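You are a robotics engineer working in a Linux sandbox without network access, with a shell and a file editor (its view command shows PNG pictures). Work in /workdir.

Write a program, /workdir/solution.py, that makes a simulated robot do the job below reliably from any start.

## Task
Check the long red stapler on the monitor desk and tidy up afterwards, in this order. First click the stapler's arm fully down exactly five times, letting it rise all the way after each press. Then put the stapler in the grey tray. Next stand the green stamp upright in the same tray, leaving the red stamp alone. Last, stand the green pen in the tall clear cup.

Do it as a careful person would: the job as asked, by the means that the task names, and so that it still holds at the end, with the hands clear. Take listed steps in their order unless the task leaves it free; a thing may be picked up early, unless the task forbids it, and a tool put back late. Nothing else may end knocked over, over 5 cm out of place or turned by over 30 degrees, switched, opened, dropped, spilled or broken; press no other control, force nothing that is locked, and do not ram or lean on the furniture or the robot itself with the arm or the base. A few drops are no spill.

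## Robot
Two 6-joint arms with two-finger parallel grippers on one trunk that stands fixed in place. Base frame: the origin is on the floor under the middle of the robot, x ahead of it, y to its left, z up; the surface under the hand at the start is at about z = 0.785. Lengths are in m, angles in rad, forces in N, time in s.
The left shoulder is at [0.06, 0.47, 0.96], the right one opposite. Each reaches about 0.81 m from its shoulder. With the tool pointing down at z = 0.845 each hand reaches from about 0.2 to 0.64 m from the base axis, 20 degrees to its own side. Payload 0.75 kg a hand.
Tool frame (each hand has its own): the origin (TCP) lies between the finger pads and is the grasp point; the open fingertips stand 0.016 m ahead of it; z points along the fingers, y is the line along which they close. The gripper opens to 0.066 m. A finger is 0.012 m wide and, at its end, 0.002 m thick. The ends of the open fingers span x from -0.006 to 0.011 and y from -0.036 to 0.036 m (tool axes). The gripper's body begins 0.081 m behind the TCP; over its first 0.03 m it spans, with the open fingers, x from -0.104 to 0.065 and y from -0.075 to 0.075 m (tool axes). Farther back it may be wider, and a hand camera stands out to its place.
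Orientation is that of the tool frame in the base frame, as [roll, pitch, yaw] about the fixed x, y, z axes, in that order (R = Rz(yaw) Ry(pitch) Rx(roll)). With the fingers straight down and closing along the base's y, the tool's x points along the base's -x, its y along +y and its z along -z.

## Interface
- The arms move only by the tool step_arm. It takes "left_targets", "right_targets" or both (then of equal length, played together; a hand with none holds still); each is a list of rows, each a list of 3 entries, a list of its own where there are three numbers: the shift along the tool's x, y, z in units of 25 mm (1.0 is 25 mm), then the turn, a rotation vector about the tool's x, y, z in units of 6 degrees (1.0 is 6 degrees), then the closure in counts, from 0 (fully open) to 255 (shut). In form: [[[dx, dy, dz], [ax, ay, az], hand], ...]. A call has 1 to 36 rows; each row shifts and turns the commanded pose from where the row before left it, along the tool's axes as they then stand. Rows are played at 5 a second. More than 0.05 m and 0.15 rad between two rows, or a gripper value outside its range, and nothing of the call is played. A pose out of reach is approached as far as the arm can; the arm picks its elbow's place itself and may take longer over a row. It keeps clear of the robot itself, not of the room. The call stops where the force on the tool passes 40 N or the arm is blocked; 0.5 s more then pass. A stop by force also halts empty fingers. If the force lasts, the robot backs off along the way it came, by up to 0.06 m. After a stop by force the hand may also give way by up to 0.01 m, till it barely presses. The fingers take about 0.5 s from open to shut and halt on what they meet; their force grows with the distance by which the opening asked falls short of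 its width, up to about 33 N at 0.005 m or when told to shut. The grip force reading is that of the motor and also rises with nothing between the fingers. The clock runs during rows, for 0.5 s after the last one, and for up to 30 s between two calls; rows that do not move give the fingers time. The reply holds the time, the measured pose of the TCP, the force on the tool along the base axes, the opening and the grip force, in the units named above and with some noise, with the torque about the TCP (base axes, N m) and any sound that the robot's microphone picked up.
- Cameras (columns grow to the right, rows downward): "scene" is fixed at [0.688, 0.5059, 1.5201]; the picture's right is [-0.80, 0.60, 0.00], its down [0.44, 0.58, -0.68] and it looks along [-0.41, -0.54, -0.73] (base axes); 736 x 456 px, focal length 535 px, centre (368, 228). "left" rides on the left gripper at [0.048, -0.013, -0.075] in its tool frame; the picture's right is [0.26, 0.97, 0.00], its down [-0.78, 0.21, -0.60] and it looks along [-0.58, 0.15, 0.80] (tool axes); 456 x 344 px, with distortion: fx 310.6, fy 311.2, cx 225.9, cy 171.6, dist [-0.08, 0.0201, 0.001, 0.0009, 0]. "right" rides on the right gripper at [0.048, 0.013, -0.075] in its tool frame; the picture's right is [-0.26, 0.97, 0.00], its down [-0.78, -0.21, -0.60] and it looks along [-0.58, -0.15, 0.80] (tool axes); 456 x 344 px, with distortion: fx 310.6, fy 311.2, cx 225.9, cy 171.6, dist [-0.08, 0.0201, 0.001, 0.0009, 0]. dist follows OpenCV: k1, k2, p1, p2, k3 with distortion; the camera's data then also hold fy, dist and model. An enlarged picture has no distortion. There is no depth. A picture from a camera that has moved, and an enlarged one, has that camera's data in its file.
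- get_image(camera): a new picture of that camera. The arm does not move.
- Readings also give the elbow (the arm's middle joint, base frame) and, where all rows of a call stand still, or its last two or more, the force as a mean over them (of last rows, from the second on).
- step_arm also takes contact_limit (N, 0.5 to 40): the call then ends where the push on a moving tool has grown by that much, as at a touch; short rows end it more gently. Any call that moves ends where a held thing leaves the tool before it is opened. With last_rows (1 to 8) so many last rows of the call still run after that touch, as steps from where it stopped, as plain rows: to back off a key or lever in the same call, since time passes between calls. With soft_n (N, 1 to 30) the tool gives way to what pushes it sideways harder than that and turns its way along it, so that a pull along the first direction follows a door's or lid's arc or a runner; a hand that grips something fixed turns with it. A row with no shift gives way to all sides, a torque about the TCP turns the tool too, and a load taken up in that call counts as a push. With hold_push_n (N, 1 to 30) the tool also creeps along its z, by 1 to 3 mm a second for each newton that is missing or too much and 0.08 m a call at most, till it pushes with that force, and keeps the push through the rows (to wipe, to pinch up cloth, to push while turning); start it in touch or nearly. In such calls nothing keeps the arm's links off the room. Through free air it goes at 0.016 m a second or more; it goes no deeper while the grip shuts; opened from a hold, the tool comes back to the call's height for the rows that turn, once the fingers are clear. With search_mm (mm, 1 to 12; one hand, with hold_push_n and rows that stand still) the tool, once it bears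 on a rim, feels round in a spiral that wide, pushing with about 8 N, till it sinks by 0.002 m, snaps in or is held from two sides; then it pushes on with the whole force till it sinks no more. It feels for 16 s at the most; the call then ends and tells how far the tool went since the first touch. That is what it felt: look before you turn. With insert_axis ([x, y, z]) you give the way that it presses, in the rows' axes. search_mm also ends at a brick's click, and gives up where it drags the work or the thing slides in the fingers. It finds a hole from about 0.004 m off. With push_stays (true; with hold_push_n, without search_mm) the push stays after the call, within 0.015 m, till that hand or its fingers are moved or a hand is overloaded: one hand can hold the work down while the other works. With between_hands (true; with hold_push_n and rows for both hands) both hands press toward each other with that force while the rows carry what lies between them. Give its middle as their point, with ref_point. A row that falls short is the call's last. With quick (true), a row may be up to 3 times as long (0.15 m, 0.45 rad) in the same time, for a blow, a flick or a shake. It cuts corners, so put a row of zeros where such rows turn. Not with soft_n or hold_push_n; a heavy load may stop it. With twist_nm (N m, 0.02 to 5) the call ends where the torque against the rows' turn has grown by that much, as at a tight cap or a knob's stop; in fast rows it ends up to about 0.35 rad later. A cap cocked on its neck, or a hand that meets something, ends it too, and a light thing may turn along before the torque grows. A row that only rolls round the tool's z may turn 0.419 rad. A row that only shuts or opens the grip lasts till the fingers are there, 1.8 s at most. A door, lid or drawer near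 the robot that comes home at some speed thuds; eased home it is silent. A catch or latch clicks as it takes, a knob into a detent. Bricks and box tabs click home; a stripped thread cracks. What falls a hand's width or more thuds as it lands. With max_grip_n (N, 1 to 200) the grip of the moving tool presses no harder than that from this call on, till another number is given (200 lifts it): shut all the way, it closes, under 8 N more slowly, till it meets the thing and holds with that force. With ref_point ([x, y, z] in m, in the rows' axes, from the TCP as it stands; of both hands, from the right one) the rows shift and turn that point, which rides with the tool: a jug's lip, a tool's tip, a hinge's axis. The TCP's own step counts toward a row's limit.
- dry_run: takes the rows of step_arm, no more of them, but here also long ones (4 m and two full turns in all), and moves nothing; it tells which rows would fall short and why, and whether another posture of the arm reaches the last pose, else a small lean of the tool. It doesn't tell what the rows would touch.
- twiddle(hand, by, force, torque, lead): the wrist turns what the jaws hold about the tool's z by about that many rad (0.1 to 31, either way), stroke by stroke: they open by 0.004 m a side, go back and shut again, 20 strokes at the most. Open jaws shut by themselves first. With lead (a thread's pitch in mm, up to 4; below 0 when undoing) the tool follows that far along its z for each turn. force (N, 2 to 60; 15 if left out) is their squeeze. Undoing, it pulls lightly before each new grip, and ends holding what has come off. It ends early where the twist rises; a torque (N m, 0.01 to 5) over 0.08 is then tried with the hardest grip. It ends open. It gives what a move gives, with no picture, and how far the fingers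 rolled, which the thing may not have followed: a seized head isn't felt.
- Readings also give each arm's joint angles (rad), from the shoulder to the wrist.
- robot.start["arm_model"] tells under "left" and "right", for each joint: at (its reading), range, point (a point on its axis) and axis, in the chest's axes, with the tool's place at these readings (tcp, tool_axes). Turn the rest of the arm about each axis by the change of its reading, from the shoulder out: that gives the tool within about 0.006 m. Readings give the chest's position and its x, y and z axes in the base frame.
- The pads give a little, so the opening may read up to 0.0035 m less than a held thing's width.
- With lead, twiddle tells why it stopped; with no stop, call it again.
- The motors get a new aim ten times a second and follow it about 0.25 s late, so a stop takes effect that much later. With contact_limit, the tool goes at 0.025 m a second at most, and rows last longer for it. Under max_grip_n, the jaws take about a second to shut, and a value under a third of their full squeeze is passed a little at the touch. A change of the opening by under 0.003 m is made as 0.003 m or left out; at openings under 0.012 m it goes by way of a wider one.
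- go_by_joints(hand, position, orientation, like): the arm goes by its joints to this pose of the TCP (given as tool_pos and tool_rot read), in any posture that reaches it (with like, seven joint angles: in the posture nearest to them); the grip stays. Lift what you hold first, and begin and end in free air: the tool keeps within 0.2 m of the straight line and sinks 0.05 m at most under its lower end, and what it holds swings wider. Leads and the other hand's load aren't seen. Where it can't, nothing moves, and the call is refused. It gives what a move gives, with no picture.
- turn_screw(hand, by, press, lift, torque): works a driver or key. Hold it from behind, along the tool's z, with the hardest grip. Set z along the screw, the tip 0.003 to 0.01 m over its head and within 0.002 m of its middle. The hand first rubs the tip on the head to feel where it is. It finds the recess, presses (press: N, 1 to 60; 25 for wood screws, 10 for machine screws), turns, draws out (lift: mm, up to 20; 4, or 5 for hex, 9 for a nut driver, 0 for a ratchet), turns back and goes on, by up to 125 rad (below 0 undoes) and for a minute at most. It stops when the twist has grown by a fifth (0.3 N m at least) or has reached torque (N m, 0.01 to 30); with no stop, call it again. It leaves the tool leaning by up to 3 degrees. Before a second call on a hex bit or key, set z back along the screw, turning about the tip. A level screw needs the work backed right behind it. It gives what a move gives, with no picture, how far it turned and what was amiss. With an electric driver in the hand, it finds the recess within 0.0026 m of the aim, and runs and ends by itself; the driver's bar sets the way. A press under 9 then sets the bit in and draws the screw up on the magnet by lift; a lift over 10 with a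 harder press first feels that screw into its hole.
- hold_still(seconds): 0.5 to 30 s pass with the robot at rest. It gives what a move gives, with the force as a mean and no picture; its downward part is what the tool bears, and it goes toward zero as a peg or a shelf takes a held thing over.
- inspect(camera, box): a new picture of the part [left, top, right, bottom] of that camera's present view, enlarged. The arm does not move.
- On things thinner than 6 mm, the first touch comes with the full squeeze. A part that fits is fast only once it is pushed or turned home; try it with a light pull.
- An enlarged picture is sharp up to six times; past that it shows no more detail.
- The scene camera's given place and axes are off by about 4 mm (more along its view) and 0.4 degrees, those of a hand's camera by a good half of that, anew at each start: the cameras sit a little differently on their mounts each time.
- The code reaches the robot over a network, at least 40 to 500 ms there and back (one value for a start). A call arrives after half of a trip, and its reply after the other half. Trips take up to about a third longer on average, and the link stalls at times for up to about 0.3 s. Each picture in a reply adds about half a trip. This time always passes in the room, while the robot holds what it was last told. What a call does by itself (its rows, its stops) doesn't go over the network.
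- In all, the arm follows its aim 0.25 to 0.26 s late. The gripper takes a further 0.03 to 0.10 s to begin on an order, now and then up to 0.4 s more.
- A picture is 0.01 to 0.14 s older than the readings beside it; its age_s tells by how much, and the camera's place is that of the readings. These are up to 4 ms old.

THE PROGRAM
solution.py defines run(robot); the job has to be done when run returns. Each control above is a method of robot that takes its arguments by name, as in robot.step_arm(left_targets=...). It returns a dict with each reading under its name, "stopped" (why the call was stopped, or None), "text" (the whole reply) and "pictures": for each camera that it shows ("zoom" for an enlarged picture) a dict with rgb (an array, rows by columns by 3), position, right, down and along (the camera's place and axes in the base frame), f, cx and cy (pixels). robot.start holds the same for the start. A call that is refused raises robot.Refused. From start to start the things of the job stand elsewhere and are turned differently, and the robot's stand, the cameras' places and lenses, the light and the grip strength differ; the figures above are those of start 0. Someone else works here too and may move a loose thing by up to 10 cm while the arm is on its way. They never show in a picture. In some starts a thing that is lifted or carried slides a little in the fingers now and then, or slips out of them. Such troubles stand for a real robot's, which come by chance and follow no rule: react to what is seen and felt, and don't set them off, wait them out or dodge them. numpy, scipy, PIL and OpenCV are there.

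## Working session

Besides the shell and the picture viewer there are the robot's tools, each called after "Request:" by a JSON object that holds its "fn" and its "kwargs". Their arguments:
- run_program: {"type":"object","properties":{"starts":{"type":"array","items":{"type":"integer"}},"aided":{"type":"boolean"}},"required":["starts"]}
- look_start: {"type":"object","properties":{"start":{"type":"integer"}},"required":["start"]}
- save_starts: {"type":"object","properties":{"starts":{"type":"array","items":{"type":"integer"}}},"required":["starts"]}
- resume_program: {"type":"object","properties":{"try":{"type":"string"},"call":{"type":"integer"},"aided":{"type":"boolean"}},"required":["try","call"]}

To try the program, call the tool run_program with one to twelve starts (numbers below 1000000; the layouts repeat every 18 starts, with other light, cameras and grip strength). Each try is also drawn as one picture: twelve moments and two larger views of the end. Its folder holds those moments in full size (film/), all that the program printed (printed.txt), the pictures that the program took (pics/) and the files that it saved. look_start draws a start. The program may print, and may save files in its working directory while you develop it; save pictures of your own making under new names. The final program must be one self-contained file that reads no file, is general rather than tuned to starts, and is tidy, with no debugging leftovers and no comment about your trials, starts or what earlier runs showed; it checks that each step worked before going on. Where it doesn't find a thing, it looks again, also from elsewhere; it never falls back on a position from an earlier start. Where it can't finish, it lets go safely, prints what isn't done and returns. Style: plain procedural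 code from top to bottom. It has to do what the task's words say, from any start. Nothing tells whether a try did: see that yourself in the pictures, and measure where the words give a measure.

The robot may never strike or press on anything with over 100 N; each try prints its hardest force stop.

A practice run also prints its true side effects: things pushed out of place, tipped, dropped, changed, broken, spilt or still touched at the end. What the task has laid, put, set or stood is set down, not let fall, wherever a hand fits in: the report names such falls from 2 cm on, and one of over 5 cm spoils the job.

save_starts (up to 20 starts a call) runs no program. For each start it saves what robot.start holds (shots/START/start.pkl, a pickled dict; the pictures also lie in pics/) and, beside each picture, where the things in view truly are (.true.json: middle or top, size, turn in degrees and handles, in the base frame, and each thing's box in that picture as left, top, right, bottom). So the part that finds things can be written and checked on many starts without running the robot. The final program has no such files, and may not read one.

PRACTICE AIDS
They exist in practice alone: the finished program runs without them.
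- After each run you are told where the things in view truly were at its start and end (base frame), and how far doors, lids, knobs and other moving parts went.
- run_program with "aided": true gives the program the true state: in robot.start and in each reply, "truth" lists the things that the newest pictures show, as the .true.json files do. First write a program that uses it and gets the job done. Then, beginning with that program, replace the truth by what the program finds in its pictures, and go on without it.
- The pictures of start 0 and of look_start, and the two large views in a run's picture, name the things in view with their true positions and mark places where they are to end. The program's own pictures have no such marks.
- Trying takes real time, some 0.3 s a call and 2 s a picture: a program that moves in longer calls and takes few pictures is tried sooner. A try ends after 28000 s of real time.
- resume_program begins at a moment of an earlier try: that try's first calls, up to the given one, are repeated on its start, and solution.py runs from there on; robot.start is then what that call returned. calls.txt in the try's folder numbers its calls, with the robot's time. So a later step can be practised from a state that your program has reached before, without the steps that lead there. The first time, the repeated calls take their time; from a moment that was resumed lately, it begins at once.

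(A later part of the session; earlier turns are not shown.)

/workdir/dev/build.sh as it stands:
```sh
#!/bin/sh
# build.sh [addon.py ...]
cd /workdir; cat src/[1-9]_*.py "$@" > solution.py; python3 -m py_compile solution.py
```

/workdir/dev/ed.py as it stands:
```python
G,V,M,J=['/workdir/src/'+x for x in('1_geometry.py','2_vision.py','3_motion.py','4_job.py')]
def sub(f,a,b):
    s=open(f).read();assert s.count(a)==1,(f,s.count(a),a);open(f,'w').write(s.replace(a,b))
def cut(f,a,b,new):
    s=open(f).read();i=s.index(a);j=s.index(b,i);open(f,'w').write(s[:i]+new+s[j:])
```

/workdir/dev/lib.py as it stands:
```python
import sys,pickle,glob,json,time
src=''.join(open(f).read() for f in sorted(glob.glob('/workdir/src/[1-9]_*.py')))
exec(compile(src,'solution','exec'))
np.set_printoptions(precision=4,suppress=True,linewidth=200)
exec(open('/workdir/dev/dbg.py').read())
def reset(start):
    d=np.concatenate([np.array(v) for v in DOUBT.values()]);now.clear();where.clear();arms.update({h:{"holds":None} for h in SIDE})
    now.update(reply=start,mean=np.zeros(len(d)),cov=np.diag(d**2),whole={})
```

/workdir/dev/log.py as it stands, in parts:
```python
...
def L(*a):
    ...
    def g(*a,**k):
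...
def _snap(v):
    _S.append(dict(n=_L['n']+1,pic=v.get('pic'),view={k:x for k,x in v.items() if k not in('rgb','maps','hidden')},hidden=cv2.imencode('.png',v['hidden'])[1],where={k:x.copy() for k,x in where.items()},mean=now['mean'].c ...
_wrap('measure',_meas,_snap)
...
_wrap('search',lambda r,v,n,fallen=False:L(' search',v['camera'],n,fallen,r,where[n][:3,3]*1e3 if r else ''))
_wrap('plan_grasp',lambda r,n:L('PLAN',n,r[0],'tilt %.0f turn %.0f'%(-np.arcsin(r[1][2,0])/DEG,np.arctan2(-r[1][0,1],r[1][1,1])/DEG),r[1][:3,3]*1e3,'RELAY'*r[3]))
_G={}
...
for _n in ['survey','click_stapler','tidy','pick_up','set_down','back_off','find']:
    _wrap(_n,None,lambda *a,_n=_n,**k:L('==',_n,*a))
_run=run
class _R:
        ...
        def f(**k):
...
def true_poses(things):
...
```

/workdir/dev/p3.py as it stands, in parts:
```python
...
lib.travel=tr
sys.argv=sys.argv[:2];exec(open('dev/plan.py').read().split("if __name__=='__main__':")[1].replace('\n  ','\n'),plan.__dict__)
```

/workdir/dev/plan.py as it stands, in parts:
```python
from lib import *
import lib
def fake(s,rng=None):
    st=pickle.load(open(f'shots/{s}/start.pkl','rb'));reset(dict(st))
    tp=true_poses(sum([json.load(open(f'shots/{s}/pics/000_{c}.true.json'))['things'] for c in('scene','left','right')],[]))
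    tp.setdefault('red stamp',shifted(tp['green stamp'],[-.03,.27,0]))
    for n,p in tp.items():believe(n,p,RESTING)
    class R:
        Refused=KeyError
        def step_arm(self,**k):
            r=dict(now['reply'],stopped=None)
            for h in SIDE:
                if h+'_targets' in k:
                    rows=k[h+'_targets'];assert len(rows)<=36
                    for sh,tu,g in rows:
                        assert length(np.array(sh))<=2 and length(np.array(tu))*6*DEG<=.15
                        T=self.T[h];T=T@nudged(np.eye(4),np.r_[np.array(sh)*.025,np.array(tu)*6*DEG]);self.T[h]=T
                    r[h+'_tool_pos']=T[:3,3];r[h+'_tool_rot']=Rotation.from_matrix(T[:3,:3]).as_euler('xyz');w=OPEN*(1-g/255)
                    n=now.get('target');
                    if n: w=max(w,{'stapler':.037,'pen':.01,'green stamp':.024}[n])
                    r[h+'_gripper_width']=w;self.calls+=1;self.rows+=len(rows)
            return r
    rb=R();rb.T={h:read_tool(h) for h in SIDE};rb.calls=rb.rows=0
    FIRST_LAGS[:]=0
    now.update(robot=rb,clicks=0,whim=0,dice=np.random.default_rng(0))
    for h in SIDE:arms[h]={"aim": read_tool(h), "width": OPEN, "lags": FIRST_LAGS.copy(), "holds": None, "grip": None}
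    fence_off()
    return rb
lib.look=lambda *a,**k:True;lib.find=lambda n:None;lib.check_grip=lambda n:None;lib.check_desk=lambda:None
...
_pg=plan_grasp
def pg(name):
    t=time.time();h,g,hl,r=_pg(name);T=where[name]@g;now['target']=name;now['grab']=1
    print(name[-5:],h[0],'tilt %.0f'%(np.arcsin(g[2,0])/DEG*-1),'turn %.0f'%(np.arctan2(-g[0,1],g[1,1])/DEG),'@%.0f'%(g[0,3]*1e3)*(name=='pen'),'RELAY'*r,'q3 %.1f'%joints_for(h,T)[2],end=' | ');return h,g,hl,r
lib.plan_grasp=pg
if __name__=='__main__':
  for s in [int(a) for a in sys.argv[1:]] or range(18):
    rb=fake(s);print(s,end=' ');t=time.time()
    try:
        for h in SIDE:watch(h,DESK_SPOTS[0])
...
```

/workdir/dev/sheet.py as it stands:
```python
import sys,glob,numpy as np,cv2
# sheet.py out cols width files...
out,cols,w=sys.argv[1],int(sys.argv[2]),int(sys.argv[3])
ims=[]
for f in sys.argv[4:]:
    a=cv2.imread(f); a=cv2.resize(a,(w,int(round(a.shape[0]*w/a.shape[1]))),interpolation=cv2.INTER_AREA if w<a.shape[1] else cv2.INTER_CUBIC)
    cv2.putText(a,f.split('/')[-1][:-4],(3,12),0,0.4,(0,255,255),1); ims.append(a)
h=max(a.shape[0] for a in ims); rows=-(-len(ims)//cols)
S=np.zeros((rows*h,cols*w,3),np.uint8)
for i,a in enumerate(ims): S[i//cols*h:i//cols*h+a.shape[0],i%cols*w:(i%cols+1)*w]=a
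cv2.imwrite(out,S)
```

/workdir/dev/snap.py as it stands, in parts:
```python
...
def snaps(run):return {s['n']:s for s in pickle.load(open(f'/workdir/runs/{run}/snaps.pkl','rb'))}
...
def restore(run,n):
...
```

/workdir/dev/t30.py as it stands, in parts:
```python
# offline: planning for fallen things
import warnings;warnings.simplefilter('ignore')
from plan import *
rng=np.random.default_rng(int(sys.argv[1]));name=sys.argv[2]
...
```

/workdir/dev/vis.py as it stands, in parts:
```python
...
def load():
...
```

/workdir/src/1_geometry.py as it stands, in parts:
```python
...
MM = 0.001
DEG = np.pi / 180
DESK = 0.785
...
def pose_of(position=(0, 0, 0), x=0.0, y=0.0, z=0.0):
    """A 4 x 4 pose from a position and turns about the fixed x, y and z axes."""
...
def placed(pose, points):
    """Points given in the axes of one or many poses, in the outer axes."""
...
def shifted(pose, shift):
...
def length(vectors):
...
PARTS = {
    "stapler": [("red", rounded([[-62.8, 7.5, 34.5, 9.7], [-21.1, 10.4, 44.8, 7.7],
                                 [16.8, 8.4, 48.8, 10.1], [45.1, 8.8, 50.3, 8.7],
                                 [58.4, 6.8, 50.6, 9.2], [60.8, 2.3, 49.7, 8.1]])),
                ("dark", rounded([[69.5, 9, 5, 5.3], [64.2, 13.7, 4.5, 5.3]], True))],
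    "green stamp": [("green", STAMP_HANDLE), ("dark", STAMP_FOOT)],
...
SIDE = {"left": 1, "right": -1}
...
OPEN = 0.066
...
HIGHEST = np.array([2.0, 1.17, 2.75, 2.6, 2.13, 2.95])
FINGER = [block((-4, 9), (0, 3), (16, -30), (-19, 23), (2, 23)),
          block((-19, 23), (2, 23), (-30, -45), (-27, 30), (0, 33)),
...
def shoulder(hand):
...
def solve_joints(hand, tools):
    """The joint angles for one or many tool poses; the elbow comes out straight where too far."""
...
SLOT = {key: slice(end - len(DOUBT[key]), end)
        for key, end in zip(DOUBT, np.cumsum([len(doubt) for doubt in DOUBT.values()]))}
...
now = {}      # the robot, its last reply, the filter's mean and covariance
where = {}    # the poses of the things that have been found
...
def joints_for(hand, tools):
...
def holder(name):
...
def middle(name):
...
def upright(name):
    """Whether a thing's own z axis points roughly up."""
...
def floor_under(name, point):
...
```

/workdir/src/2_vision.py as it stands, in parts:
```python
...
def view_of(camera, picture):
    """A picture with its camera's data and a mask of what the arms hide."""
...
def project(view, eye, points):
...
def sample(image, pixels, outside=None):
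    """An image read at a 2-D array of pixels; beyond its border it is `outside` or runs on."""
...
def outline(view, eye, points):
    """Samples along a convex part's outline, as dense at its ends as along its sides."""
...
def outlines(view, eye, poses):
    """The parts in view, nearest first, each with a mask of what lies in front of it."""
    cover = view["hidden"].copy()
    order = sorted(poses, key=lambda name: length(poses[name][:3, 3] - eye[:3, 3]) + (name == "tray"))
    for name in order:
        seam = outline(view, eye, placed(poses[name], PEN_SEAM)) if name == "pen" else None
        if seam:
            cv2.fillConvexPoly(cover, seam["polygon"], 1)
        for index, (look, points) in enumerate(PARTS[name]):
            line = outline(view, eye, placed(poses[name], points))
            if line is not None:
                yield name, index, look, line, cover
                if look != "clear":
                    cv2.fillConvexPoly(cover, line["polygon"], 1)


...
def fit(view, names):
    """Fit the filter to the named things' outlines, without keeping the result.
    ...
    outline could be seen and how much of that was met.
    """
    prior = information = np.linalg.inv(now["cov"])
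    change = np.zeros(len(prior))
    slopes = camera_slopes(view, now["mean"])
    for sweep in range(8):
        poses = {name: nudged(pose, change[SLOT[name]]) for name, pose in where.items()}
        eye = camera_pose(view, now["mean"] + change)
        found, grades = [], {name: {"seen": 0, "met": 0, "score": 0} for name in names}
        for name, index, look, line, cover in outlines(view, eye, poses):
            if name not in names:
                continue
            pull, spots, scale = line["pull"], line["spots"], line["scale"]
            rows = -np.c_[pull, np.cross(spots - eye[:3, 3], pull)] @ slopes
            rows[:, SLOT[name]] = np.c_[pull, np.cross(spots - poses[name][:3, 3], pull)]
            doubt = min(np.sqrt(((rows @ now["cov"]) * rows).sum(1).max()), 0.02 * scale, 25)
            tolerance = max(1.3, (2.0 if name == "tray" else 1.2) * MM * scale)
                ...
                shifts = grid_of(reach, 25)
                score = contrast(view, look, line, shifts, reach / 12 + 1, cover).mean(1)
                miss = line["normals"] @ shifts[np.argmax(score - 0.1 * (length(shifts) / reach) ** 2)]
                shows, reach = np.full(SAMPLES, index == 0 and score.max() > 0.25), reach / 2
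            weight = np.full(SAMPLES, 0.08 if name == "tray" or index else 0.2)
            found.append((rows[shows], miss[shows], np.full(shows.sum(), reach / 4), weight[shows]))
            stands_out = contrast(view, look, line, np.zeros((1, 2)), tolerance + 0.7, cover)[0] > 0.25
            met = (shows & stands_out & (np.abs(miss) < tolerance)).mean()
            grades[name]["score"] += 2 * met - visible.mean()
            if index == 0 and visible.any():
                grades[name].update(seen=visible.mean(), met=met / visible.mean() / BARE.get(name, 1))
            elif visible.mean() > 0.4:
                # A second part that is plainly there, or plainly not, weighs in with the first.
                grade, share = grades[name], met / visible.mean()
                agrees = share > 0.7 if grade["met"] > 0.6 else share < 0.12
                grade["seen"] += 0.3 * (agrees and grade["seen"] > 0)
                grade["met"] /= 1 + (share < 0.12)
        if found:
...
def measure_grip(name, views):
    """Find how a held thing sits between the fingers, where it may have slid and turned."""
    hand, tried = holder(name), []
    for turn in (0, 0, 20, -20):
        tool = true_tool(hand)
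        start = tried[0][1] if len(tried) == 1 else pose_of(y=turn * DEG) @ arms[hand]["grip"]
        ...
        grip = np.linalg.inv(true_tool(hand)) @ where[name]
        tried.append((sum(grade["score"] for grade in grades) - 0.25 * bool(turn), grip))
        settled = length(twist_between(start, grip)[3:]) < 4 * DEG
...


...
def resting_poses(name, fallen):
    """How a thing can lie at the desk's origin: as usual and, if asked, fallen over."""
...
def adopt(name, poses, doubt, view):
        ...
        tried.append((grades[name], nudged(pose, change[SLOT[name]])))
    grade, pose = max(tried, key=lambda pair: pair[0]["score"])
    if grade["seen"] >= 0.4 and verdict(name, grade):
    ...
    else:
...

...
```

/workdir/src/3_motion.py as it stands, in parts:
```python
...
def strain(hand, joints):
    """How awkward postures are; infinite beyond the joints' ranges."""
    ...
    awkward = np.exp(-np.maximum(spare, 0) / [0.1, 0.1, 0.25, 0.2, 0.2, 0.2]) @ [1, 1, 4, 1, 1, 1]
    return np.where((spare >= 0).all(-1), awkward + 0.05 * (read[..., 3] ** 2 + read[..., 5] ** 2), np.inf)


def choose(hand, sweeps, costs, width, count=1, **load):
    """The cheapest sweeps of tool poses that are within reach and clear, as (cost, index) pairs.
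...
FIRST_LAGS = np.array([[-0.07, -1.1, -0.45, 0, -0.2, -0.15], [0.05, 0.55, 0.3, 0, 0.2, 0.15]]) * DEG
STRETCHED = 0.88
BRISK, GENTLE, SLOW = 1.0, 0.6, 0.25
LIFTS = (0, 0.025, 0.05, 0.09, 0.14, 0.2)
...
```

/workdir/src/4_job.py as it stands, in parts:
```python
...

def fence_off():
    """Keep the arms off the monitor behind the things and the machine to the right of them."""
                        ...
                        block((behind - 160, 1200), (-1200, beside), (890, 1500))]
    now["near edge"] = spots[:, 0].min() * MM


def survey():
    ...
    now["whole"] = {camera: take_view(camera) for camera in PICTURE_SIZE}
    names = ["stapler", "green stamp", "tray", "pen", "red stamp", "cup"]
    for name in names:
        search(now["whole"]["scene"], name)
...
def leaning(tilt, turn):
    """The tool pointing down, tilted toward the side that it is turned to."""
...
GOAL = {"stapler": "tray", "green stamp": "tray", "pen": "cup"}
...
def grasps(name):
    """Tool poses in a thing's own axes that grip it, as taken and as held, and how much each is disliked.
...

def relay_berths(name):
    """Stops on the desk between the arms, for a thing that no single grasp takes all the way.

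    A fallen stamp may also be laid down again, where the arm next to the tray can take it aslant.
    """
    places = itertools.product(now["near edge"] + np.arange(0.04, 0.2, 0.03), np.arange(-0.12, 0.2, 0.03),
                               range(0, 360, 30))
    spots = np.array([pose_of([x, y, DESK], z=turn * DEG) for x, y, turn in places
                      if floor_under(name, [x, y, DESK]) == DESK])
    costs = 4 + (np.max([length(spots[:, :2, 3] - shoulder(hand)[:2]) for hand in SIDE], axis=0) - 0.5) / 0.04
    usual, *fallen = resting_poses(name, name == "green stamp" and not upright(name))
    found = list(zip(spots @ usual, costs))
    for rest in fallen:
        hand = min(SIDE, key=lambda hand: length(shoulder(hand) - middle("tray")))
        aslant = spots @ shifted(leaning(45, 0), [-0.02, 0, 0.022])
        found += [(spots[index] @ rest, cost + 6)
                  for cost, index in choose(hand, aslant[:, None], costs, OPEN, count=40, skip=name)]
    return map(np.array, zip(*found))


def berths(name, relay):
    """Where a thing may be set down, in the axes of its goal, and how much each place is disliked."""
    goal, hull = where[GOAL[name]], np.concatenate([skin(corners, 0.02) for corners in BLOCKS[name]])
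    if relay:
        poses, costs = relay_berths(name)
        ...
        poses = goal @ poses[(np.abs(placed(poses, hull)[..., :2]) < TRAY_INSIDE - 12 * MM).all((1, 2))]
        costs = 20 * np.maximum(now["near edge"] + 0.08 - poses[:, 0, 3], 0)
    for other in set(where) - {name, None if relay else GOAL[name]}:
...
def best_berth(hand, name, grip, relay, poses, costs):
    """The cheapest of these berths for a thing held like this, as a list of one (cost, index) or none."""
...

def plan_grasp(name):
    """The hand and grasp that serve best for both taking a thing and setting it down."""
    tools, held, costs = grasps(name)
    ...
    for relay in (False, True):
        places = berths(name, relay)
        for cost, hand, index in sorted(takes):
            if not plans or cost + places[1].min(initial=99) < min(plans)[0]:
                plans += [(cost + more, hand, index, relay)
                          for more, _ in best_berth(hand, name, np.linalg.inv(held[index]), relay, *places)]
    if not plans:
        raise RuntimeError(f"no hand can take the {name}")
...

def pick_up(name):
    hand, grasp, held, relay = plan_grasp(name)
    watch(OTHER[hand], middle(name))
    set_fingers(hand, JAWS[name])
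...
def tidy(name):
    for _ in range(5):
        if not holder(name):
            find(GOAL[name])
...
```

```bash
cd /workdir; sed -n '/== tidy pen/,$p' runs/013_start34/log.txt | sed -n '61,90p' | cut -c1-170; grep -v " see " runs/013_start34/log.txt | sed -n '/PLAN stapler/,/== tidy green/p' | grep -v "== " | cut -c1-150 | sed 's/stopped in row.*//' | head -70;  tail -1 runs/013_start34/log.txt; cd runs/013_start34; python3 ../../dev/sheet.py ../../dev/s.png 3 1500 v100.jpg v101.jpg v105.jpg v106.jpg v117.jpg v118.jpg
```

```text
 510.6 c286  see v123 scene f1657 pen-0/59 red+76/70 cup+70/73
 510.6 c286  see v124 right f1276 pen+122/78 red+91/100 cup?62/41
 510.6 c286  look pen True moved [ 3.9  2.8 -5.6] [-0.2  6.4  3.3] TCP in thing [53.7  1.8 11.2] held
 515.7 c287  reach l [526.8 295.9 984.8] miss [-0.5 -0.6  0.6] 0.5deg F [3.5 0.3 4.1] w8.2
 524.3 c291  reach l [526.8 295.9 914.8] miss [0.7 0.  1. ] 0.3deg F [ 2.6  0.2 -6.8] w8.2
 528.8 c294  fingers l 0.028 ->28.2 0.1
 532.3 c295  reach l [529.2 345.  907.1] miss [-0.8 -0.1 -1.4] 0.4deg F [-15.6  -3.2   8.5] w28.2
 542.4 c297  travel l [ 308.8  370.7 1112.3] miss [2.2 1.6 5.4] 2.3deg q [-0.4 -0.5  1.9 -0.   1.5 -0. ] w28.2
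 544.8 c298 == find cup
 544.8 c299  see v125 scene f2306 pen-0/89 red+76/70 cup-22/94
 544.8 c300  see v126 left f982 pen-0/99 red+98/124 cup-26/83
 544.8 c301  see v127 right f1646 pen-0/73 red+100/130 cup-12/88
 544.8 c301  look cup False moved [0. 0. 0.] [ 0. -0. -0.] at [524.7 285.  785.1] err 
 548.7 c302  travel l [ 309.   370.8 1112.6] miss [-1.   1.8  3. ] 1.2deg q [-0.4 -0.5  1.9  0.   1.5 -0. ] w65.9
 550.5 c303  travel r [ 209.2 -227.5 1142.6] miss [2.  0.5 1.2] 0.4deg q [ 1.  -0.7  2.   0.   1.1 -0. ] w65.9
 550.5 c304  see v128 scene f2306 pen-0/89 red+78/70 cup-22/92
 550.5 c305  see v129 left f966 pen-0/99 red+98/121 cup-30/84
 550.5 c306  see v130 right f1648 pen-0/73 red+100/130 cup-13/81
 550.5 c306  look cup False moved [-0.  0.  0.] [ 0. -0. -0.] at [524.7 285.1 785.1] err 
 550.5 c311  search scene cup False False 
 550.5 c313  search left cup False False 
 550.5 c315  search right cup False False 
 561.9 c316  travel r [ 225.5 -253.9 1117.8] miss [1.8 0.6 2.2] 0.9deg q [ 0.9 -0.5  1.9  0.   1.4  0. ] w65.9
 565.0 c317  travel l [ 225.5  253.9 1117.8] miss [-3.9  2.7  2.8] 0.9deg q [-0.9 -0.5  1.9 -0.   1.4  0. ] w65.9
 565.0 c321  search scene cup False False 
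 565.0 c322  see v131 left f1266 sta+85/53 gre+97/100 tra+100/34 cup?65/58
 565.0 c323  search left cup False False 
 565.0 c323  travel r [ 225.5 -253.9 1117.8] miss [1.2 0.8 1.2] 0.9deg q [ 0.9 -0.5  1.9  0.   1.4  0. ] w65.9
 572.1 c324  travel l [ 267.3  314.5 1103.4] miss [-1.2  0.   4.1] 1.9deg q [-0.7 -0.4  1.8  0.   1.6 -0. ] w65.9
 572.1 c328  search scene cup False False 
 145.1 c76 PLAN stapler right tilt -30 turn -0 [ 0.  0. 44.] 
 145.1 c76  travel l [ 243.5  262.5 1125.3] miss [ 3.4 -0.7 -1.9] 0.9deg q [-0.9 -0.6  1.9 -0.   1.3 -0. ] w65.9
 157.5 c78  travel r [478.6 -13.6 872.4] miss [ 0.2 -0.1  2.4] 0.4deg q [0.7 1.  0.7 0.5 1.3 1.8] w56.0
 157.5 c80  look stapler True moved [ 0.3  0.1 -0. ] [ 0.  0. -0.] at [471.1  10.2 785.1] err 
 166.0 c84  reach r [474.6  -0.2 848.1] miss [0.7 0.6 1.8] 0.5deg F [-12.6 -10.4  -4.6] w56.0
 166.0 c85  look stapler True moved [ 0.1  0.1 -0. ] [-0. -0.  0.] at [471.2  10.3 785.1] err 
 170.5 c87  reach r [471.2  10.3 829.1] miss [0.3 0.2 0.5] 0.2deg F [-27.7 -24.6   1.4] w56.0
 174.8 c90  fingers r 0 ->34.9 24.9
 177.2 c92 TEXT 
 178.9 c92 !! play the right arm was stopped: 
 178.9 c93 TEXT 
 180.8 c93 !! play the right arm was stopped: 
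 180.8 c96  look stapler True moved [ 0.1 -0.5  0.4] [-0.1  0.3 -0. ] TCP in thing [ 0.2  0.5 43.4] held
 185.2 c97  travel l [ 186.1  219.  1132.8] miss [-0.5 -0.   0.2] 0.4deg q [-1.1 -0.6  2.   0.   1.2 -0. ] w65.9
 185.2 c98  look tray True moved [-0.  0. -0.] [ 0. -0.  0.] at [ 405.1 -216.9  784.9] err 
 185.2 c99 TEXT 
 188.6 c99 !! play the right arm was stopped: 
 192.8 c101  reach r [470.4   4.8 904.9] miss [0.6 1.1 8.5] 1.2deg F [25.6 22.1 -4.3] w34.9
 192.8 c104  look stapler True moved [-0.3  0.1 -0.3] [-0.1  0.2 -0.2] TCP in thing [-0.3  0.5 43.3] held
 197.0 c105  travel l [ 185.1  221.1 1178.1] miss [0.1 1.2 1.3] 0.6deg q [-1.1 -0.5  1.7  0.   1.4 -0. ] w65.9
 197.0 c106  look tray True moved [-0.   0.1 -0. ] [ 0. -0.  0.] at [ 405.1 -216.5  784.9] err 
 197.0 c107 TEXT 
 200.3 c107 !! play the right arm was stopped: 
 200.3 c107 !! reach the right hand can't reach that far
 200.3 c110  look stapler True moved [0.1 0.9 0.8] [-0.2  0.1 -0.2] TCP in thing [ 0.2 -0.2 43.9] held
 204.4 c111  travel l [ 186.2  219.  1132.7] miss [0.2 0.5 0.4] 0.3deg q [-1.1 -0.6  2.   0.   1.2 -0. ] w65.9
 204.4 c112  look tray True moved [-0.1  0.   0. ] [ 0. -0. -0.] at [ 405.  -216.4  784.9] err 
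 204.4 c113 TEXT 
 207.4 c113 !! play the right arm was stopped: 
 207.4 c113 !! reach the right hand can't reach that far
 207.4 c116  look stapler True moved [ 0.2  0.1 -0.1] [-0.2  0.2  0.1] TCP in thing [ 0.2 -0.3 43.7] held
 211.4 c117  travel l [ 168.7  253.8 1135.2] miss [-0.1  3.9 -0.4] 0.4deg q [-1.1 -0.7  2.   0.   1.2 -0. ] w65.9
 211.4 c119  look tray True moved [0.1 0.  0. ] [0. 0. 0.] at [ 405.1 -216.3  784.9] err 
 211.4 c120 TEXT 
 215.0 c120 !! play the right arm was stopped: 
 215.0 c120 !! reach the right hand can't reach that far
 215.0 c123  look stapler True moved [-0.7  0.4  1.1] [-0.7 -0.5 -0.2] TCP in thing [ 0.5 -0.1 44.9] held
 219.4 c124  travel l [ 185.1  221.2 1178. ] miss [-2.4  5.4  1.8] 0.8deg q [-1.1 -0.5  1.7  0.   1.4 -0. ] w65.9
 219.4 c126  look tray True moved [ 0.1 -0.   0. ] [0. 0. 0.] at [ 405.1 -216.3  784.9] err 
 219.4 c127 TEXT 
 222.8 c127 !! play the right arm was stopped: 
 225.5 c128  reach r [465.5  -4.5 942.9] miss [ 0.2 -0.2 -3.6] 0.5deg F [-25.6 -22.6  -7.6] w34.9
 225.5 c131  look stapler True moved [ 0.1 -1.6 -1.8] [1.2 0.4 0.2] TCP in thing [-0.6  0.7 43.3] held
 229.2 c132  travel l [ 185.2  221.2 1178. ] miss [-0.7  2.2  1.4] 0.7deg q [-1.1 -0.5  1.7  0.   1.4 -0. ] w65.9
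 229.2 c133  look tray True moved [-0.1  0.   0. ] [ 0. -0.  0.] at [ 405.2 -216.1  784.9] err 
 229.2 c134 TEXT 
 232.7 c134 !! play the right arm was stopped: 
 232.7 c134 !! reach the right hand can't reach that far
 232.7 c137  look stapler True moved [ 0.5 -0.1  0.6] [ 0.1 -0.1  0.2] TCP in thing [ 0.2  0.6 43.6] held
 237.3 c138  travel l [ 151.2  288.7 1137.6] miss [-1.2  1.8  1.4] 0.3deg q [-1.1 -0.9  2.1  0.   1.3 -0. ] w65.9
 237.3 c139  look tray True moved [-0.1 -0.   0. ] [ 0. -0.  0.] at [ 405.2 -216.2  784.9] err 
 258.8 c143  travel r [ 425.2 -243.1  866.4] miss [ 3.2 -0.3 14. ] 1.3deg q [ 0.6  0.8  1.2 -0.   1.7 -0.1] w34.9
 258.8 c144  look tray True moved [ 0.  -0.1 -0. ] [ 0. -0.  0.] at [ 405.2 -216.3  784.9] err 
 258.8 c147  look stapler True moved [ 2.6  0.9 -0.1] [-1.1 -0.9 -1. ] TCP in thing [ 3.1  0.8 42.2] held
 267.8 c151  reach r [ 427.6 -241.3  865. ] miss [0.8 0.  1.1] 0.3deg F [15.8 10.5 -5.6] w34.9
 274.7 c155  reach r [ 427.6 -241.3  840. ] miss [1.2 0.9 1.6] 0.4deg F [21.7 13.1 -7.7] w34.9
 274.7 c156  look tray True moved [ 0.  -0.1 -0. ] [ 0. -0.  0.] at [ 405.4 -216.4  784.9] err 
 274.7 c159  look stapler True moved [0.2 1.  0.1] [-0.8 -0.  -0.6] TCP in thing [ 3.3  0.5 42.2] held
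 283.5 c163  reach r [ 428.1 -241.5  840. ] miss [-0.5 -0.2 -1.8] 0.2deg F [-21.5 -13.1  -0.7] w34.9
 289.9 c167  reach r [ 428.1 -241.5  830. ] miss [-0.   0.2 -2. ] 0.2deg F [14.1  9.1 -5.7] w34.9
 295.9 c170  fingers r 0.056 ->55.8 0.0
 299.8 c171  reach r [ 447.  -225.5  875.3] miss [0.3 0.7 0.7] 0.3deg F [-24.8 -17.3  -1.7] w55.8
 305.5 c172  travel r [ 252.5 -350.8 1110.7] miss [5.  6.8 0. ] 1.1deg q [ 0.5 -0.6  2.   0.   1.5 -0. ] w55.8
 307.6 c174  look tray True moved [-3.6 -2.5 -0. ] [ 0.  -0.  -0.2] at [ 401.9 -218.9  784.9] err 
 307.6 c175  look stapler True moved [0.2 0.4 0.2] [ 0.  -0.1  0. ] at [ 427.6 -244.2  790.8] err 
1732.9 c1327 END cpu 219 {'left': array([ 0.5, -0.4,  0.3, -1.5,  0.6,  0. ]), 'right': array([ 0.5, -0.1,  0.1, -0.3, -1.7, -0.3])}
```

View /workdir/dev/s.png

```text
read_image /workdir/dev/s.png failed: ret.returncode=1, ret.stderr=b'convert: the picture is 4500x2282 pixels; each side may be at most 4096\n'
```

```bash
cd /workdir/runs/013_start34; python3 ../../dev/sheet.py ../../dev/s.png 3 500 v100.jpg v101.jpg v105.jpg v106.jpg v117.jpg v118.jpg
```

```text
(no output)
```

View /workdir/dev/s.png

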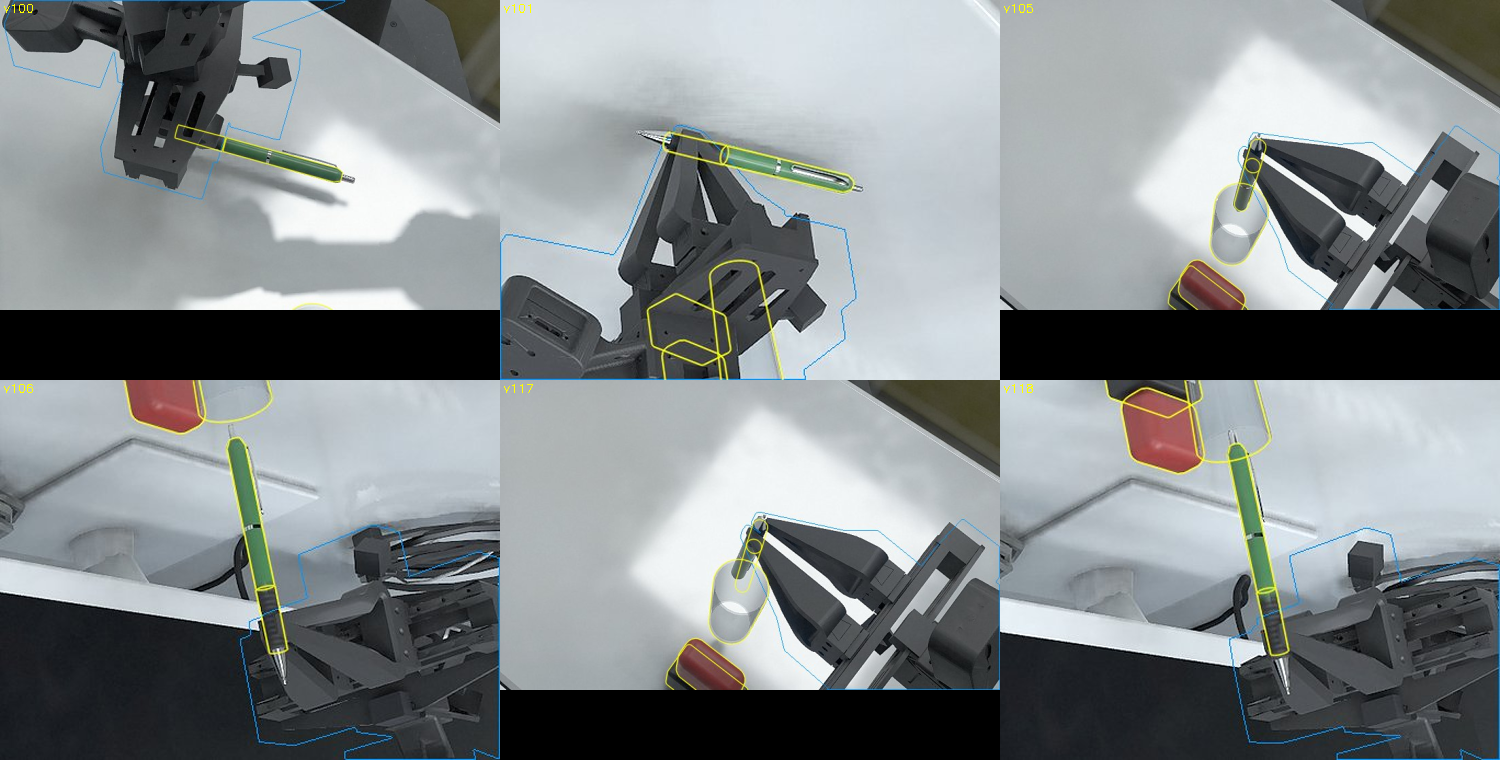

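```bash
cd /workdir; cat > dev/t41.py <<'EOF'
from snap import *
import os
P0=PARTS['pen'][0]
for run in sorted(os.listdir('runs')):
    if run[:3] not in sys.argv[1:]:continue
    try:S=snaps(run)
    except:continue
    out=[];last=None
    for n,s in S.items():
        if s['view']['camera']!='scene' or 'pen' not in s['where'] or abs(s['where']['pen'][2,0])<.7 or s['pic']==last or not 1000<s['view']['f']<2100:continue
        last=s['pic'];r=[]
        for lk in('green','dark'):
            PARTS['pen'][0]=(lk,P0[1]);v=restore(run,n);c,_,g=fit(v,['pen']);r.append((g['pen'],c[SLOT['pen']]))
        if r[0][0]['seen']>.2:out.append('%s%.0f/%.0f>%.0f/%.0f(%.1f)'%('H' if holder('pen') else 'c',*[100*x[0][k] for x in r for k in('met','seen')],length(r[0][1][3:5]-r[1][1][3:5])/DEG))
        if len(out)>3:break
    print(run,' '.join(out),flush=True);snaps.cache_clear()
EOF
python3 dev/t41.py 011 > /tmp/a.txt & python3 dev/t41.py 013; wait; cat /tmp/a.txt
```

```text
013_start30 c125/99>125/99(0.0) c122/99>125/99(0.1)
013_start31 
013_start32 H125/69>125/69(0.2) H125/69>125/69(0.1)
013_start33 H75/77>79/60(0.2) H74/83>85/74(0.1) c81/100>85/99(0.1) c82/69>80/69(0.0)
013_start34 H0/53>111/55(0.5) H0/53>118/53(4.2)
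013_start35 H119/69>119/69(0.1) H125/69>125/69(0.0) c111/99>116/97(0.0) c111/99>119/99(0.0)
013_start36 H83/68>80/64(0.3) H91/64>102/64(0.1) c105/97>114/99(0.2) c99/97>96/97(0.3)
013_start37 H122/69>125/69(0.2) H125/69>125/69(0.1)
013_start38 H125/66>125/66(0.0) H122/66>125/66(0.1) c125/97>125/97(0.0) c125/97>125/97(0.0)
013_start39 H125/69>125/69(0.1) H125/69>125/69(0.2) c122/97>122/97(0.0) c119/66>122/66(0.1)
013_start40 H125/69>125/69(0.0) H116/69>119/69(0.1) c102/97>125/97(0.0) c116/97>125/97(0.1)
013_start41 H119/69>125/69(0.2) H125/69>125/69(0.2) c116/99>125/99(0.0) c116/99>125/99(0.0)
011_start14 
011_start16 H125/69>105/69(0.2) H122/69>105/69(0.3)
011_start18 H96/83>96/71(0.6) H95/82>117/78(0.1) c106/100>114/99(0.1) c125/44>125/44(0.0)
011_start19 H122/70>122/70(0.2) H119/69>122/69(0.3)
011_start20 H125/70>119/61(0.2) H120/72>122/72(0.2) c125/100>125/100(0.1) c125/66>125/66(0.0)
011_start21 H119/66>119/66(0.1) H122/69>114/69(0.1) c105/99>105/99(0.1) c122/97>116/96(0.0)
011_start22 
011_start23 H122/69>122/69(0.1) H119/69>122/69(0.1) c122/66>125/66(0.1) c125/58>125/58(0.0)
011_start24 
011_start25 H114/70>125/70(0.1) H117/70>125/70(0.2) c91/99>122/99(0.1) c91/99>122/99(0.0)
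011_start26 H106/50>125/49(0.2) H115/49>125/47(0.3) c108/97>102/97(0.1) c108/97>102/97(0.1)
011_start29 
```

```bash
cd /workdir; cat > /tmp/e1.py <<'EOF'
import sys;sys.path.append('dev')
from ed import *
sub(V,'''        for index, (look, points) in enumerate(PARTS[name]):
            line = outline(view, eye, placed(poses[name], points))
            if line is not None:
                yield name, index, look, line, cover
''','''        # Seen nearly end-on, the pen's barrel shows dark rather than green.
        sight = poses[name][:3, 3] - eye[:3, 3]
        end_on = name == "pen" and abs(sight @ poses[name][:3, 0]) > 0.8 * length(sight)
        for index, (look, points) in enumerate(PARTS[name]):
            line = outline(view, eye, placed(poses[name], points))
            if line is not None:
                yield name, index, "dark" if end_on else look, line, cover
''')
sub(V,'''{"seen": 0, "met": 0, "score": 0}''','''{"seen": 0, "met": 0, "hits": 0, "misses": 0}''')
sub(V,'''            grades[name]["score"] += 2 * met - visible.mean()
''','''            grades[name]["hits"] += met
            grades[name]["misses"] += visible.mean() - met
''')
sub(V,'''sum(grade["score"] for grade in grades) - 0.25 * bool(turn)''','''sum(grade["hits"] for grade in grades) - 0.15 * bool(turn)''')
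sub(V,'''key=lambda pair: pair[0]["score"])''','''key=lambda pair: pair[0]["hits"] - pair[0]["misses"])''')
sub(M,'''    return np.where((spare >= 0).all(-1), awkward + 0.05 * (read[..., 3] ** 2 + read[..., 5] ** 2), np.inf)
''','''    awkward += 0.05 * (read[..., 3] ** 2 + read[..., 5] ** 2) + 50 * np.maximum(STRETCHED - 0.03 - read[..., 2], 0)
    return np.where((spare >= 0).all(-1), awkward, np.inf)
''')
sub(M,'''STRETCHED = 0.88
''','')
sub(G,'''FINGER = [block''','''STRETCHED = 0.88    # with the elbow straighter than this, friction begins to read as a large force
FINGER = [block''')
sub('dev/plan.py','''                    r[h+'_tool_pos']=T''','''                        now['q3']=min(now.get('q3',9),solve_joints(h,T)[2])
                    r[h+'_tool_pos']=T''')
sub('dev/plan.py','''lib.plan_grasp=pg
''','''lib.plan_grasp=pg
def sd(n,f=set_down):
    f(n);print('min%.2f |'%now.pop('q3'),end=' ')
lib.set_down=sd
''')
sub('dev/plan.py',''''q3 %.1f'%joints_for(h,T)[2],end=' | ')''',''''q3 %.1f'%joints_for(h,T)[2],end=' ')''')
sub('dev/plan.py','''from lib import *''','''import warnings;warnings.simplefilter('ignore')
from lib import *''')
EOF
python3 /tmp/e1.py; python3 dev/plan.py 0 1 2 3 4 5 6 7 8 > /tmp/a.txt & python3 dev/plan.py 9 10 11 12 13 14 15 16 17 > /tmp/b.txt; wait; cat /tmp/a.txt /tmp/b.txt | sed 's/tilt /t/g; s/ turn /\//g; s/  */ /g'
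```

```text
0 press l t15 q3 1.1 | apler r t30/-0 q3 0.9 min0.89 | stamp l t50/90 RELAY q3 1.0 min0.97 | stamp r t-20/-0 q3 1.2 min1.12 | pen l t10/-0 @-30 q3 1.8 min1.80 | 104 1028 25s
1 press l t0 q3 1.2 | apler l t10/180 RELAY q3 1.3 min1.10 | apler r t0/180 q3 1.0 min0.94 | stamp l t-50/-90 RELAY q3 1.0 min0.92 | stamp r t-10/-0 q3 1.0 min0.93 | pen l t20/180 @32 q3 1.9 min1.59 | 126 1189 25s
2 press r t20 q3 1.2 | apler r t-30/180 q3 1.4 min1.07 | stamp r t-40/-15 q3 0.9 min0.86 | pen l t10/180 @30 q3 2.0 min1.64 | 84 865 17s
3 press r t0 q3 1.4 | apler r t0/180 q3 1.3 min0.93 | stamp r t30/165 q3 1.0 min0.92 | pen l t10/180 @30 q3 1.8 min1.58 | 84 780 14s
4 press l t15 q3 1.3 | apler r t-20/180 q3 1.2 min1.12 | stamp r t-40/-15 q3 0.9 min0.86 | pen l t10/180 @30 q3 2.1 min1.42 | 86 878 15s
5 press l t0 q3 1.3 | apler r t-10/-0 q3 1.1 min1.03 | stamp r t40/90 q3 1.0 min1.01 | pen l t10/180 @30 q3 2.0 min1.77 | 81 769 12s
6 press r t10 q3 1.2 | apler r t-20/-0 q3 1.1 min1.01 | stamp r t-50/-90 q3 0.9 min0.90 | pen l t10/180 @30 q3 2.0 min1.65 | 83 840 16s
7 press l t5 q3 1.2 | apler r t-30/-0 q3 1.0 min0.94 | stamp l t50/90 q3 1.0 min0.94 | pen l t10/-0 @42 q3 1.9 min1.52 | 84 821 12s
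8 press l t5 q3 1.2 | apler r t-20/180 q3 0.9 min0.83 | stamp r t-40/-15 q3 0.9 min0.86 | pen l t10/180 @30 q3 2.0 min1.84 | 86 908 20s
9 press r t0 q3 1.3 | apler r t-20/-0 q3 1.4 min1.11 | stamp r t50/165 RELAY q3 1.1 min0.95 | stamp r t-30/-0 q3 1.3 min1.29 | pen l t10/180 @30 q3 2.1 min1.55 | 102 968 20s
10 press r t5 q3 1.2 | apler r t0/-0 q3 1.3 min1.16 | stamp r t40/165 q3 0.9 min0.86 | pen l t10/180 @30 q3 1.3 min1.25 | 83 799 15s
11 press r t5 q3 1.2 | apler r t10/180 q3 1.2 min1.09 | stamp r t-30/-0 q3 0.9 min0.83 | pen l t-20/-0 @46 q3 1.5 min1.35 | 84 772 17s
12 press l t25 q3 1.2 | apler l t10/-0 RELAY q3 1.2 min0.90 | apler r t0/-0 q3 1.2 min1.15 | stamp r t40/165 q3 0.9 min0.86 | pen l t10/180 @30 q3 2.1 min1.69 | 106 959 20s
13 press l t25 q3 1.3 | apler l t20/-0 RELAY q3 1.2 min1.15 | apler r t-20/-0 q3 1.3 min1.23 | stamp r t50/90 q3 0.9 min0.90 | pen l t10/180 @30 q3 2.0 min1.36 | 101 945 15s
14 press r t15 q3 1.2 | apler r t20/180 q3 0.9 min0.92 | stamp l t60/30 RELAY q3 1.1 min1.08 | stamp r t10/180 q3 1.2 min1.09 | pen l t-10/-0 @37 q3 1.3 min1.20 | 101 901 15s
15 press r t25 q3 1.2 | apler r t30/180 q3 1.0 min0.96 | stamp r t-30/-15 q3 0.9 min0.91 | pen l t10/-0 @42 q3 1.9 min1.72 | 84 917 16s
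16 press r t25 q3 1.2 | apler l t30/-0 RELAY q3 1.2 min1.11 | apler l t30/-0 RELAY q3 1.3 min1.26 | apler l t30/-0 RELAY q3 1.3 min1.26 | apler l t30/-0 RELAY q3 1.3 min1.26 | apler l t30/-0 RELAY q3 1.3 min1.26 | !!! the stapler does not stay in the tray 112 850 17s
17 press r t30 q3 1.2 | apler l t10/-0 RELAY q3 0.8 min0.80 | apler r t10/180 q3 1.2 min1.13 | stamp r t50/165 RELAY q3 1.1 min1.01 | stamp r t10/180 q3 1.1 min0.98 | pen l t10/180 @30 q3 1.7 min1.46 | 125 1105 27s
```

```bash
cd /workdir; cat > dev/t42.py <<'EOF'
from lib import *
for s in range(18):
    st=pickle.load(open(f'shots/{s}/start.pkl','rb'));reset(dict(st))
    tp=true_poses(sum([json.load(open(f'shots/{s}/pics/000_{c}.true.json'))['things'] for c in('scene','left','right')],[]))
    view=view_of('scene',st['pictures']['scene'])
    xs,ys=np.arange(0.1,0.5,0.005),np.arange(-0.3,0.3,0.01)
    pts=np.array([[x,y,DESK] for x in xs for y in ys]);px,_=project(view,view['given'],pts)
    m=np.median(sample(view['maps']['light'],px.reshape(len(xs),len(ys),2)),1)
    e=tp['green stamp'][0,3]-.31;k=np.argmin(np.abs(xs-e))
    print(s,'%.3f'%e,'%.3f'%xs[np.argmax(m[4:]-m[:-4])+2],'max out %.2f min in %.2f'%(m[:k-2].max(),m[k+3:].min()))
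EOF
python3 dev/t42.py
```

```text
0 0.250 0.235 max out 0.41 min in 0.68
1 0.250 0.235 max out 0.68 min in 0.84
2 0.250 0.240 max out 0.50 min in 0.67
3 0.200 0.200 max out 0.49 min in 0.65
4 0.250 0.240 max out 0.42 min in 0.55
5 0.200 0.195 max out 0.50 min in 0.75
6 0.250 0.235 max out 0.47 min in 0.93
7 0.250 0.240 max out 0.52 min in 0.52
8 0.250 0.240 max out 0.38 min in 0.58
9 0.250 0.255 max out 0.40 min in 0.82
10 0.250 0.230 max out 0.47 min in 0.85
11 0.200 0.185 max out 0.66 min in 0.79
12 0.250 0.245 max out 0.40 min in 0.88
13 0.250 0.250 max out 0.39 min in 0.90
14 0.300 0.280 max out 0.43 min in 0.76
15 0.250 0.240 max out 0.41 min in 0.57
16 0.300 0.290 max out 0.46 min in 0.64
17 0.250 0.250 max out 0.49 min in 0.80
```

```bash
cd /workdir; cat > /tmp/e1.py <<'EOF'
import sys;sys.path.append('dev')
from ed import *
sub(J,'''    now["near edge"] = spots[:, 0].min() * MM
''','')
sub(J,'''def fence_off():''','''def desk_edge(view):
    """The x at which the white desk begins in the scene camera's picture."""
    xs, ys = np.arange(0.1, 0.4, 0.005), np.arange(-0.3, 0.3, 0.01)
    pixels = np.array([project(view, view["given"], np.array([[x, y, DESK] for y in ys]))[0] for x in xs])
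    light = np.median(sample(view["maps"]["light"], pixels), axis=1)
    return xs[np.argmax(light[4:] - light[:-4]) + 2]


def fence_off():''')
sub(J,'''    names = ["stapler", "green stamp", "tray", "pen", "red stamp", "cup"]
''','''    now["desk edge"] = desk_edge(now["whole"]["scene"])
    names = ["stapler", "green stamp", "tray", "pen", "red stamp", "cup"]
''')
cut(J,'def relay_berths(','def berths(','''def relay_berths(name):
    """Stops on the desk for a thing that no single grasp takes all the way, and their costs.

    They are rated by how well the hand next to the goal can take the thing on from there. A fallen
    stamp may also be laid down again, where that hand can take it aslant.
    """
    places = itertools.product(now["desk edge"] + np.arange(0.1, 0.29, 0.03), np.arange(-0.12, 0.2, 0.03),
                               range(0, 360, 30))
    spots = np.array([pose_of([x, y, DESK], z=turn * DEG) for x, y, turn in places
                      if floor_under(name, [x, y, DESK]) == DESK])
    costs = 3 + (np.max([length(spots[:, :2, 3] - shoulder(hand)[:2]) for hand in SIDE], axis=0) - 0.5) / 0.08
    hand = min(SIDE, key=lambda hand: length(shoulder(hand) - middle(GOAL[name])))
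    usual, *fallen = resting_poses(name, name == "green stamp" and not upright(name))
    _, tools, dislikes = grasps(name)
    onward = strain(hand, joints_for(hand, (spots @ usual)[:, None] @ tools[dislikes < 0.5]))
    found = list(zip(spots @ usual, costs + np.minimum(onward.min(1, initial=9), 9)))
    for rest in fallen:
        aslant = spots @ shifted(leaning(45, 0), [-0.02, 0, 0.022])
        found += [(spots[index] @ rest, cost + 8)
                  for cost, index in choose(hand, aslant[:, None], costs, OPEN, count=40, skip=name)]
    return map(np.array, zip(*found))


''')
sub(J,'''now["near edge"] + 0.08 -''','''now["desk edge"] + 0.15 -''')
sub(J,'''def plan_grasp(name):
    """The hand and grasp that serve best for both taking a thing and setting it down."""''','''def plan_grasp(name, rounds):
    """The hand and grasp that serve best for both taking a thing and setting it down.

    The more rounds the thing has been carried, the less a further stop on the way is liked.
    """''')
sub(J,'''        places = berths(name, relay)
        for cost, hand, index in sorted(takes):
            if not plans or cost + places[1].min(initial=99) < min(plans)[0]:
                plans += [(cost + more, hand, index, relay)
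                          for more, _ in best_berth(hand, name, np.linalg.inv(held[index]), relay, *places)]
''','''        poses, prices = berths(name, relay)
        prices = prices + 3 * rounds * relay
        for cost, hand, index in sorted(takes):
            if not plans or cost + prices.min(initial=99) < min(plans)[0]:
                best = best_berth(hand, name, np.linalg.inv(held[index]), relay, poses, prices)
                plans += [(cost + more, hand, index, relay) for more, _ in best]
''')
sub(J,'''def pick_up(name):
    hand, grasp, held, relay = plan_grasp(name)
''','''def pick_up(name, hand, grasp, held, relay):
''')
sub(J,'''    for _ in range(5):
        if not holder(name):''','''    for rounds in range(5):
        if not holder(name):''')
sub(J,'''            pick_up(name)
''','''            pick_up(name, *plan_grasp(name, rounds))
''')
sub('dev/plan.py','''def pg(name):
    t=time.time();h,g,hl,r=_pg(name)''','''def pg(name,k):
    t=time.time();h,g,hl,r=_pg(name,k)''')
sub('dev/plan.py','''    fence_off()
''','''    fence_off();now['desk edge']=desk_edge(view_of('scene',st['pictures']['scene']))
''')
sub('dev/log.py',"lambda r,n:L('PLAN'","lambda r,n,k:L('PLAN'")
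sub('dev/log.py',"'near edge'","'desk edge'")
sub('dev/log.py',"L('==',_n,*a)","L('==',_n,*a[:1])")
EOF
python3 /tmp/e1.py; python3 dev/plan.py 0 1 2 3 4 5 6 7 8 > /tmp/a.txt & python3 dev/plan.py 9 10 11 12 13 14 15 16 17 > /tmp/b.txt; wait; cat /tmp/a.txt /tmp/b.txt | sed 's/tilt /t/g; s/ turn /\//g; s/  */ /g'
```

```text
0 press l t15 q3 1.1 | apler r t30/-0 q3 0.9 min0.89 | stamp l t50/90 RELAY q3 1.0 min0.97 | stamp r t-20/-0 q3 1.3 min1.20 | pen l t10/-0 @-30 q3 1.8 min1.80 | 104 1030 25s
1 press l t0 q3 1.2 | apler l t10/180 RELAY q3 1.3 min1.10 | apler r t0/180 q3 1.1 min1.00 | stamp l t-50/-90 RELAY q3 1.0 min0.92 | stamp r t-10/180 q3 1.1 min0.93 | pen l t20/180 @32 q3 1.9 min1.59 | 127 1239 30s
2 press r t20 q3 1.2 | apler r t-30/180 q3 1.4 min1.07 | stamp r t-40/-15 q3 0.9 min0.86 | pen l t10/180 @30 q3 2.0 min1.64 | 84 860 17s
3 press r t0 q3 1.4 | apler r t0/180 q3 1.3 min0.93 | stamp r t30/165 q3 1.0 min0.92 | pen l t10/180 @30 q3 1.8 min1.58 | 84 780 16s
4 press l t15 q3 1.3 | apler r t-20/180 q3 1.2 min1.12 | stamp r t-40/-15 q3 0.9 min0.86 | pen l t10/180 @30 q3 2.1 min1.42 | 86 878 17s
5 press l t0 q3 1.3 | apler r t-10/-0 q3 1.1 min1.03 | stamp r t40/90 q3 1.0 min1.01 | pen l t10/180 @30 q3 2.0 min1.77 | 81 769 14s
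6 press r t10 q3 1.2 | apler r t-20/-0 q3 1.1 min1.01 | stamp r t-50/-90 q3 0.9 min0.90 | pen l t10/180 @30 q3 2.0 min1.65 | 83 840 17s
7 press l t5 q3 1.2 | apler r t-30/-0 q3 1.0 min0.94 | stamp l t50/90 q3 1.0 min0.94 | pen l t10/-0 @42 q3 1.9 min1.52 | 84 821 13s
8 press l t5 q3 1.2 | apler r t-20/180 q3 0.9 min0.83 | stamp r t-40/-15 q3 0.9 min0.86 | pen l t10/180 @30 q3 2.0 min1.84 | 86 908 19s
9 press r t0 q3 1.3 | apler r t-20/-0 q3 1.4 min1.11 | stamp r t50/165 RELAY q3 1.1 min0.95 | stamp r t-20/-0 q3 1.2 min1.21 | pen l t10/180 @30 q3 2.1 min1.55 | 102 969 21s
10 press r t5 q3 1.2 | apler r t0/-0 q3 1.3 min1.16 | stamp r t40/165 RELAY q3 0.9 min0.86 | stamp r t0/180 q3 1.3 min1.15 | pen l t10/180 @30 q3 1.3 min1.25 | 102 922 19s
11 press r t5 q3 1.2 | apler r t10/180 q3 1.2 min1.09 | stamp r t-30/-0 q3 0.9 min0.83 | pen l t-20/-0 @46 q3 1.5 min1.35 | 84 772 17s
12 press l t25 q3 1.2 | apler l t10/-0 RELAY q3 1.2 min0.90 | apler r t0/-0 q3 1.2 min1.15 | stamp r t50/165 RELAY q3 1.1 min1.03 | stamp r t-20/-0 q3 1.4 min1.26 | pen l t10/180 @30 q3 2.1 min1.69 | 126 1149 29s
13 press l t25 q3 1.3 | apler l t20/-0 RELAY q3 1.2 min1.15 | apler r t-20/-0 q3 1.2 min1.21 | stamp r t50/165 RELAY q3 1.1 min0.95 | stamp r t-20/-0 q3 1.2 min1.23 | pen l t10/180 @30 q3 2.0 min1.36 | 123 1154 24s
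14 press r t15 q3 1.2 | apler r t20/180 q3 0.9 min0.92 | stamp l t60/30 RELAY q3 1.1 min1.08 | stamp r t10/-0 q3 1.0 min0.89 | pen l t-10/-0 @37 q3 1.3 min1.20 | 103 956 22s
15 press r t25 q3 1.2 | apler r t30/180 q3 1.0 min0.96 | stamp r t-30/-15 q3 0.9 min0.91 | pen l t10/-0 @42 q3 1.9 min1.72 | 84 917 18s
16 press r t25 q3 1.2 | apler l t30/-0 RELAY q3 1.2 min1.11 | apler r t10/180 q3 1.1 min0.99 | stamp l t60/30 RELAY q3 1.1 min1.08 | stamp r t10/-0 q3 1.0 min0.94 | pen l t0/-0 @43 q3 1.3 min1.27 | 122 1081 24s
17 press r t30 q3 1.2 | apler l t10/-0 RELAY q3 0.8 min0.80 | apler r t10/180 q3 1.2 min1.17 | stamp r t-50/-90 q3 0.9 min0.90 | pen l t10/180 @30 q3 1.7 min1.46 | 105 919 17s
```

```bash
cd /workdir; sed -i 's/    costs = 3 + (np.max/    costs = 4 + (np.max/' src/4_job.py; dev/build.sh dev/dbg.py dev/log.py
(python3 dev/t31.py 0 stapler "green stamp" > /tmp/t31a.txt 2>&1 &) ; echo
```

```text
(no output)
```

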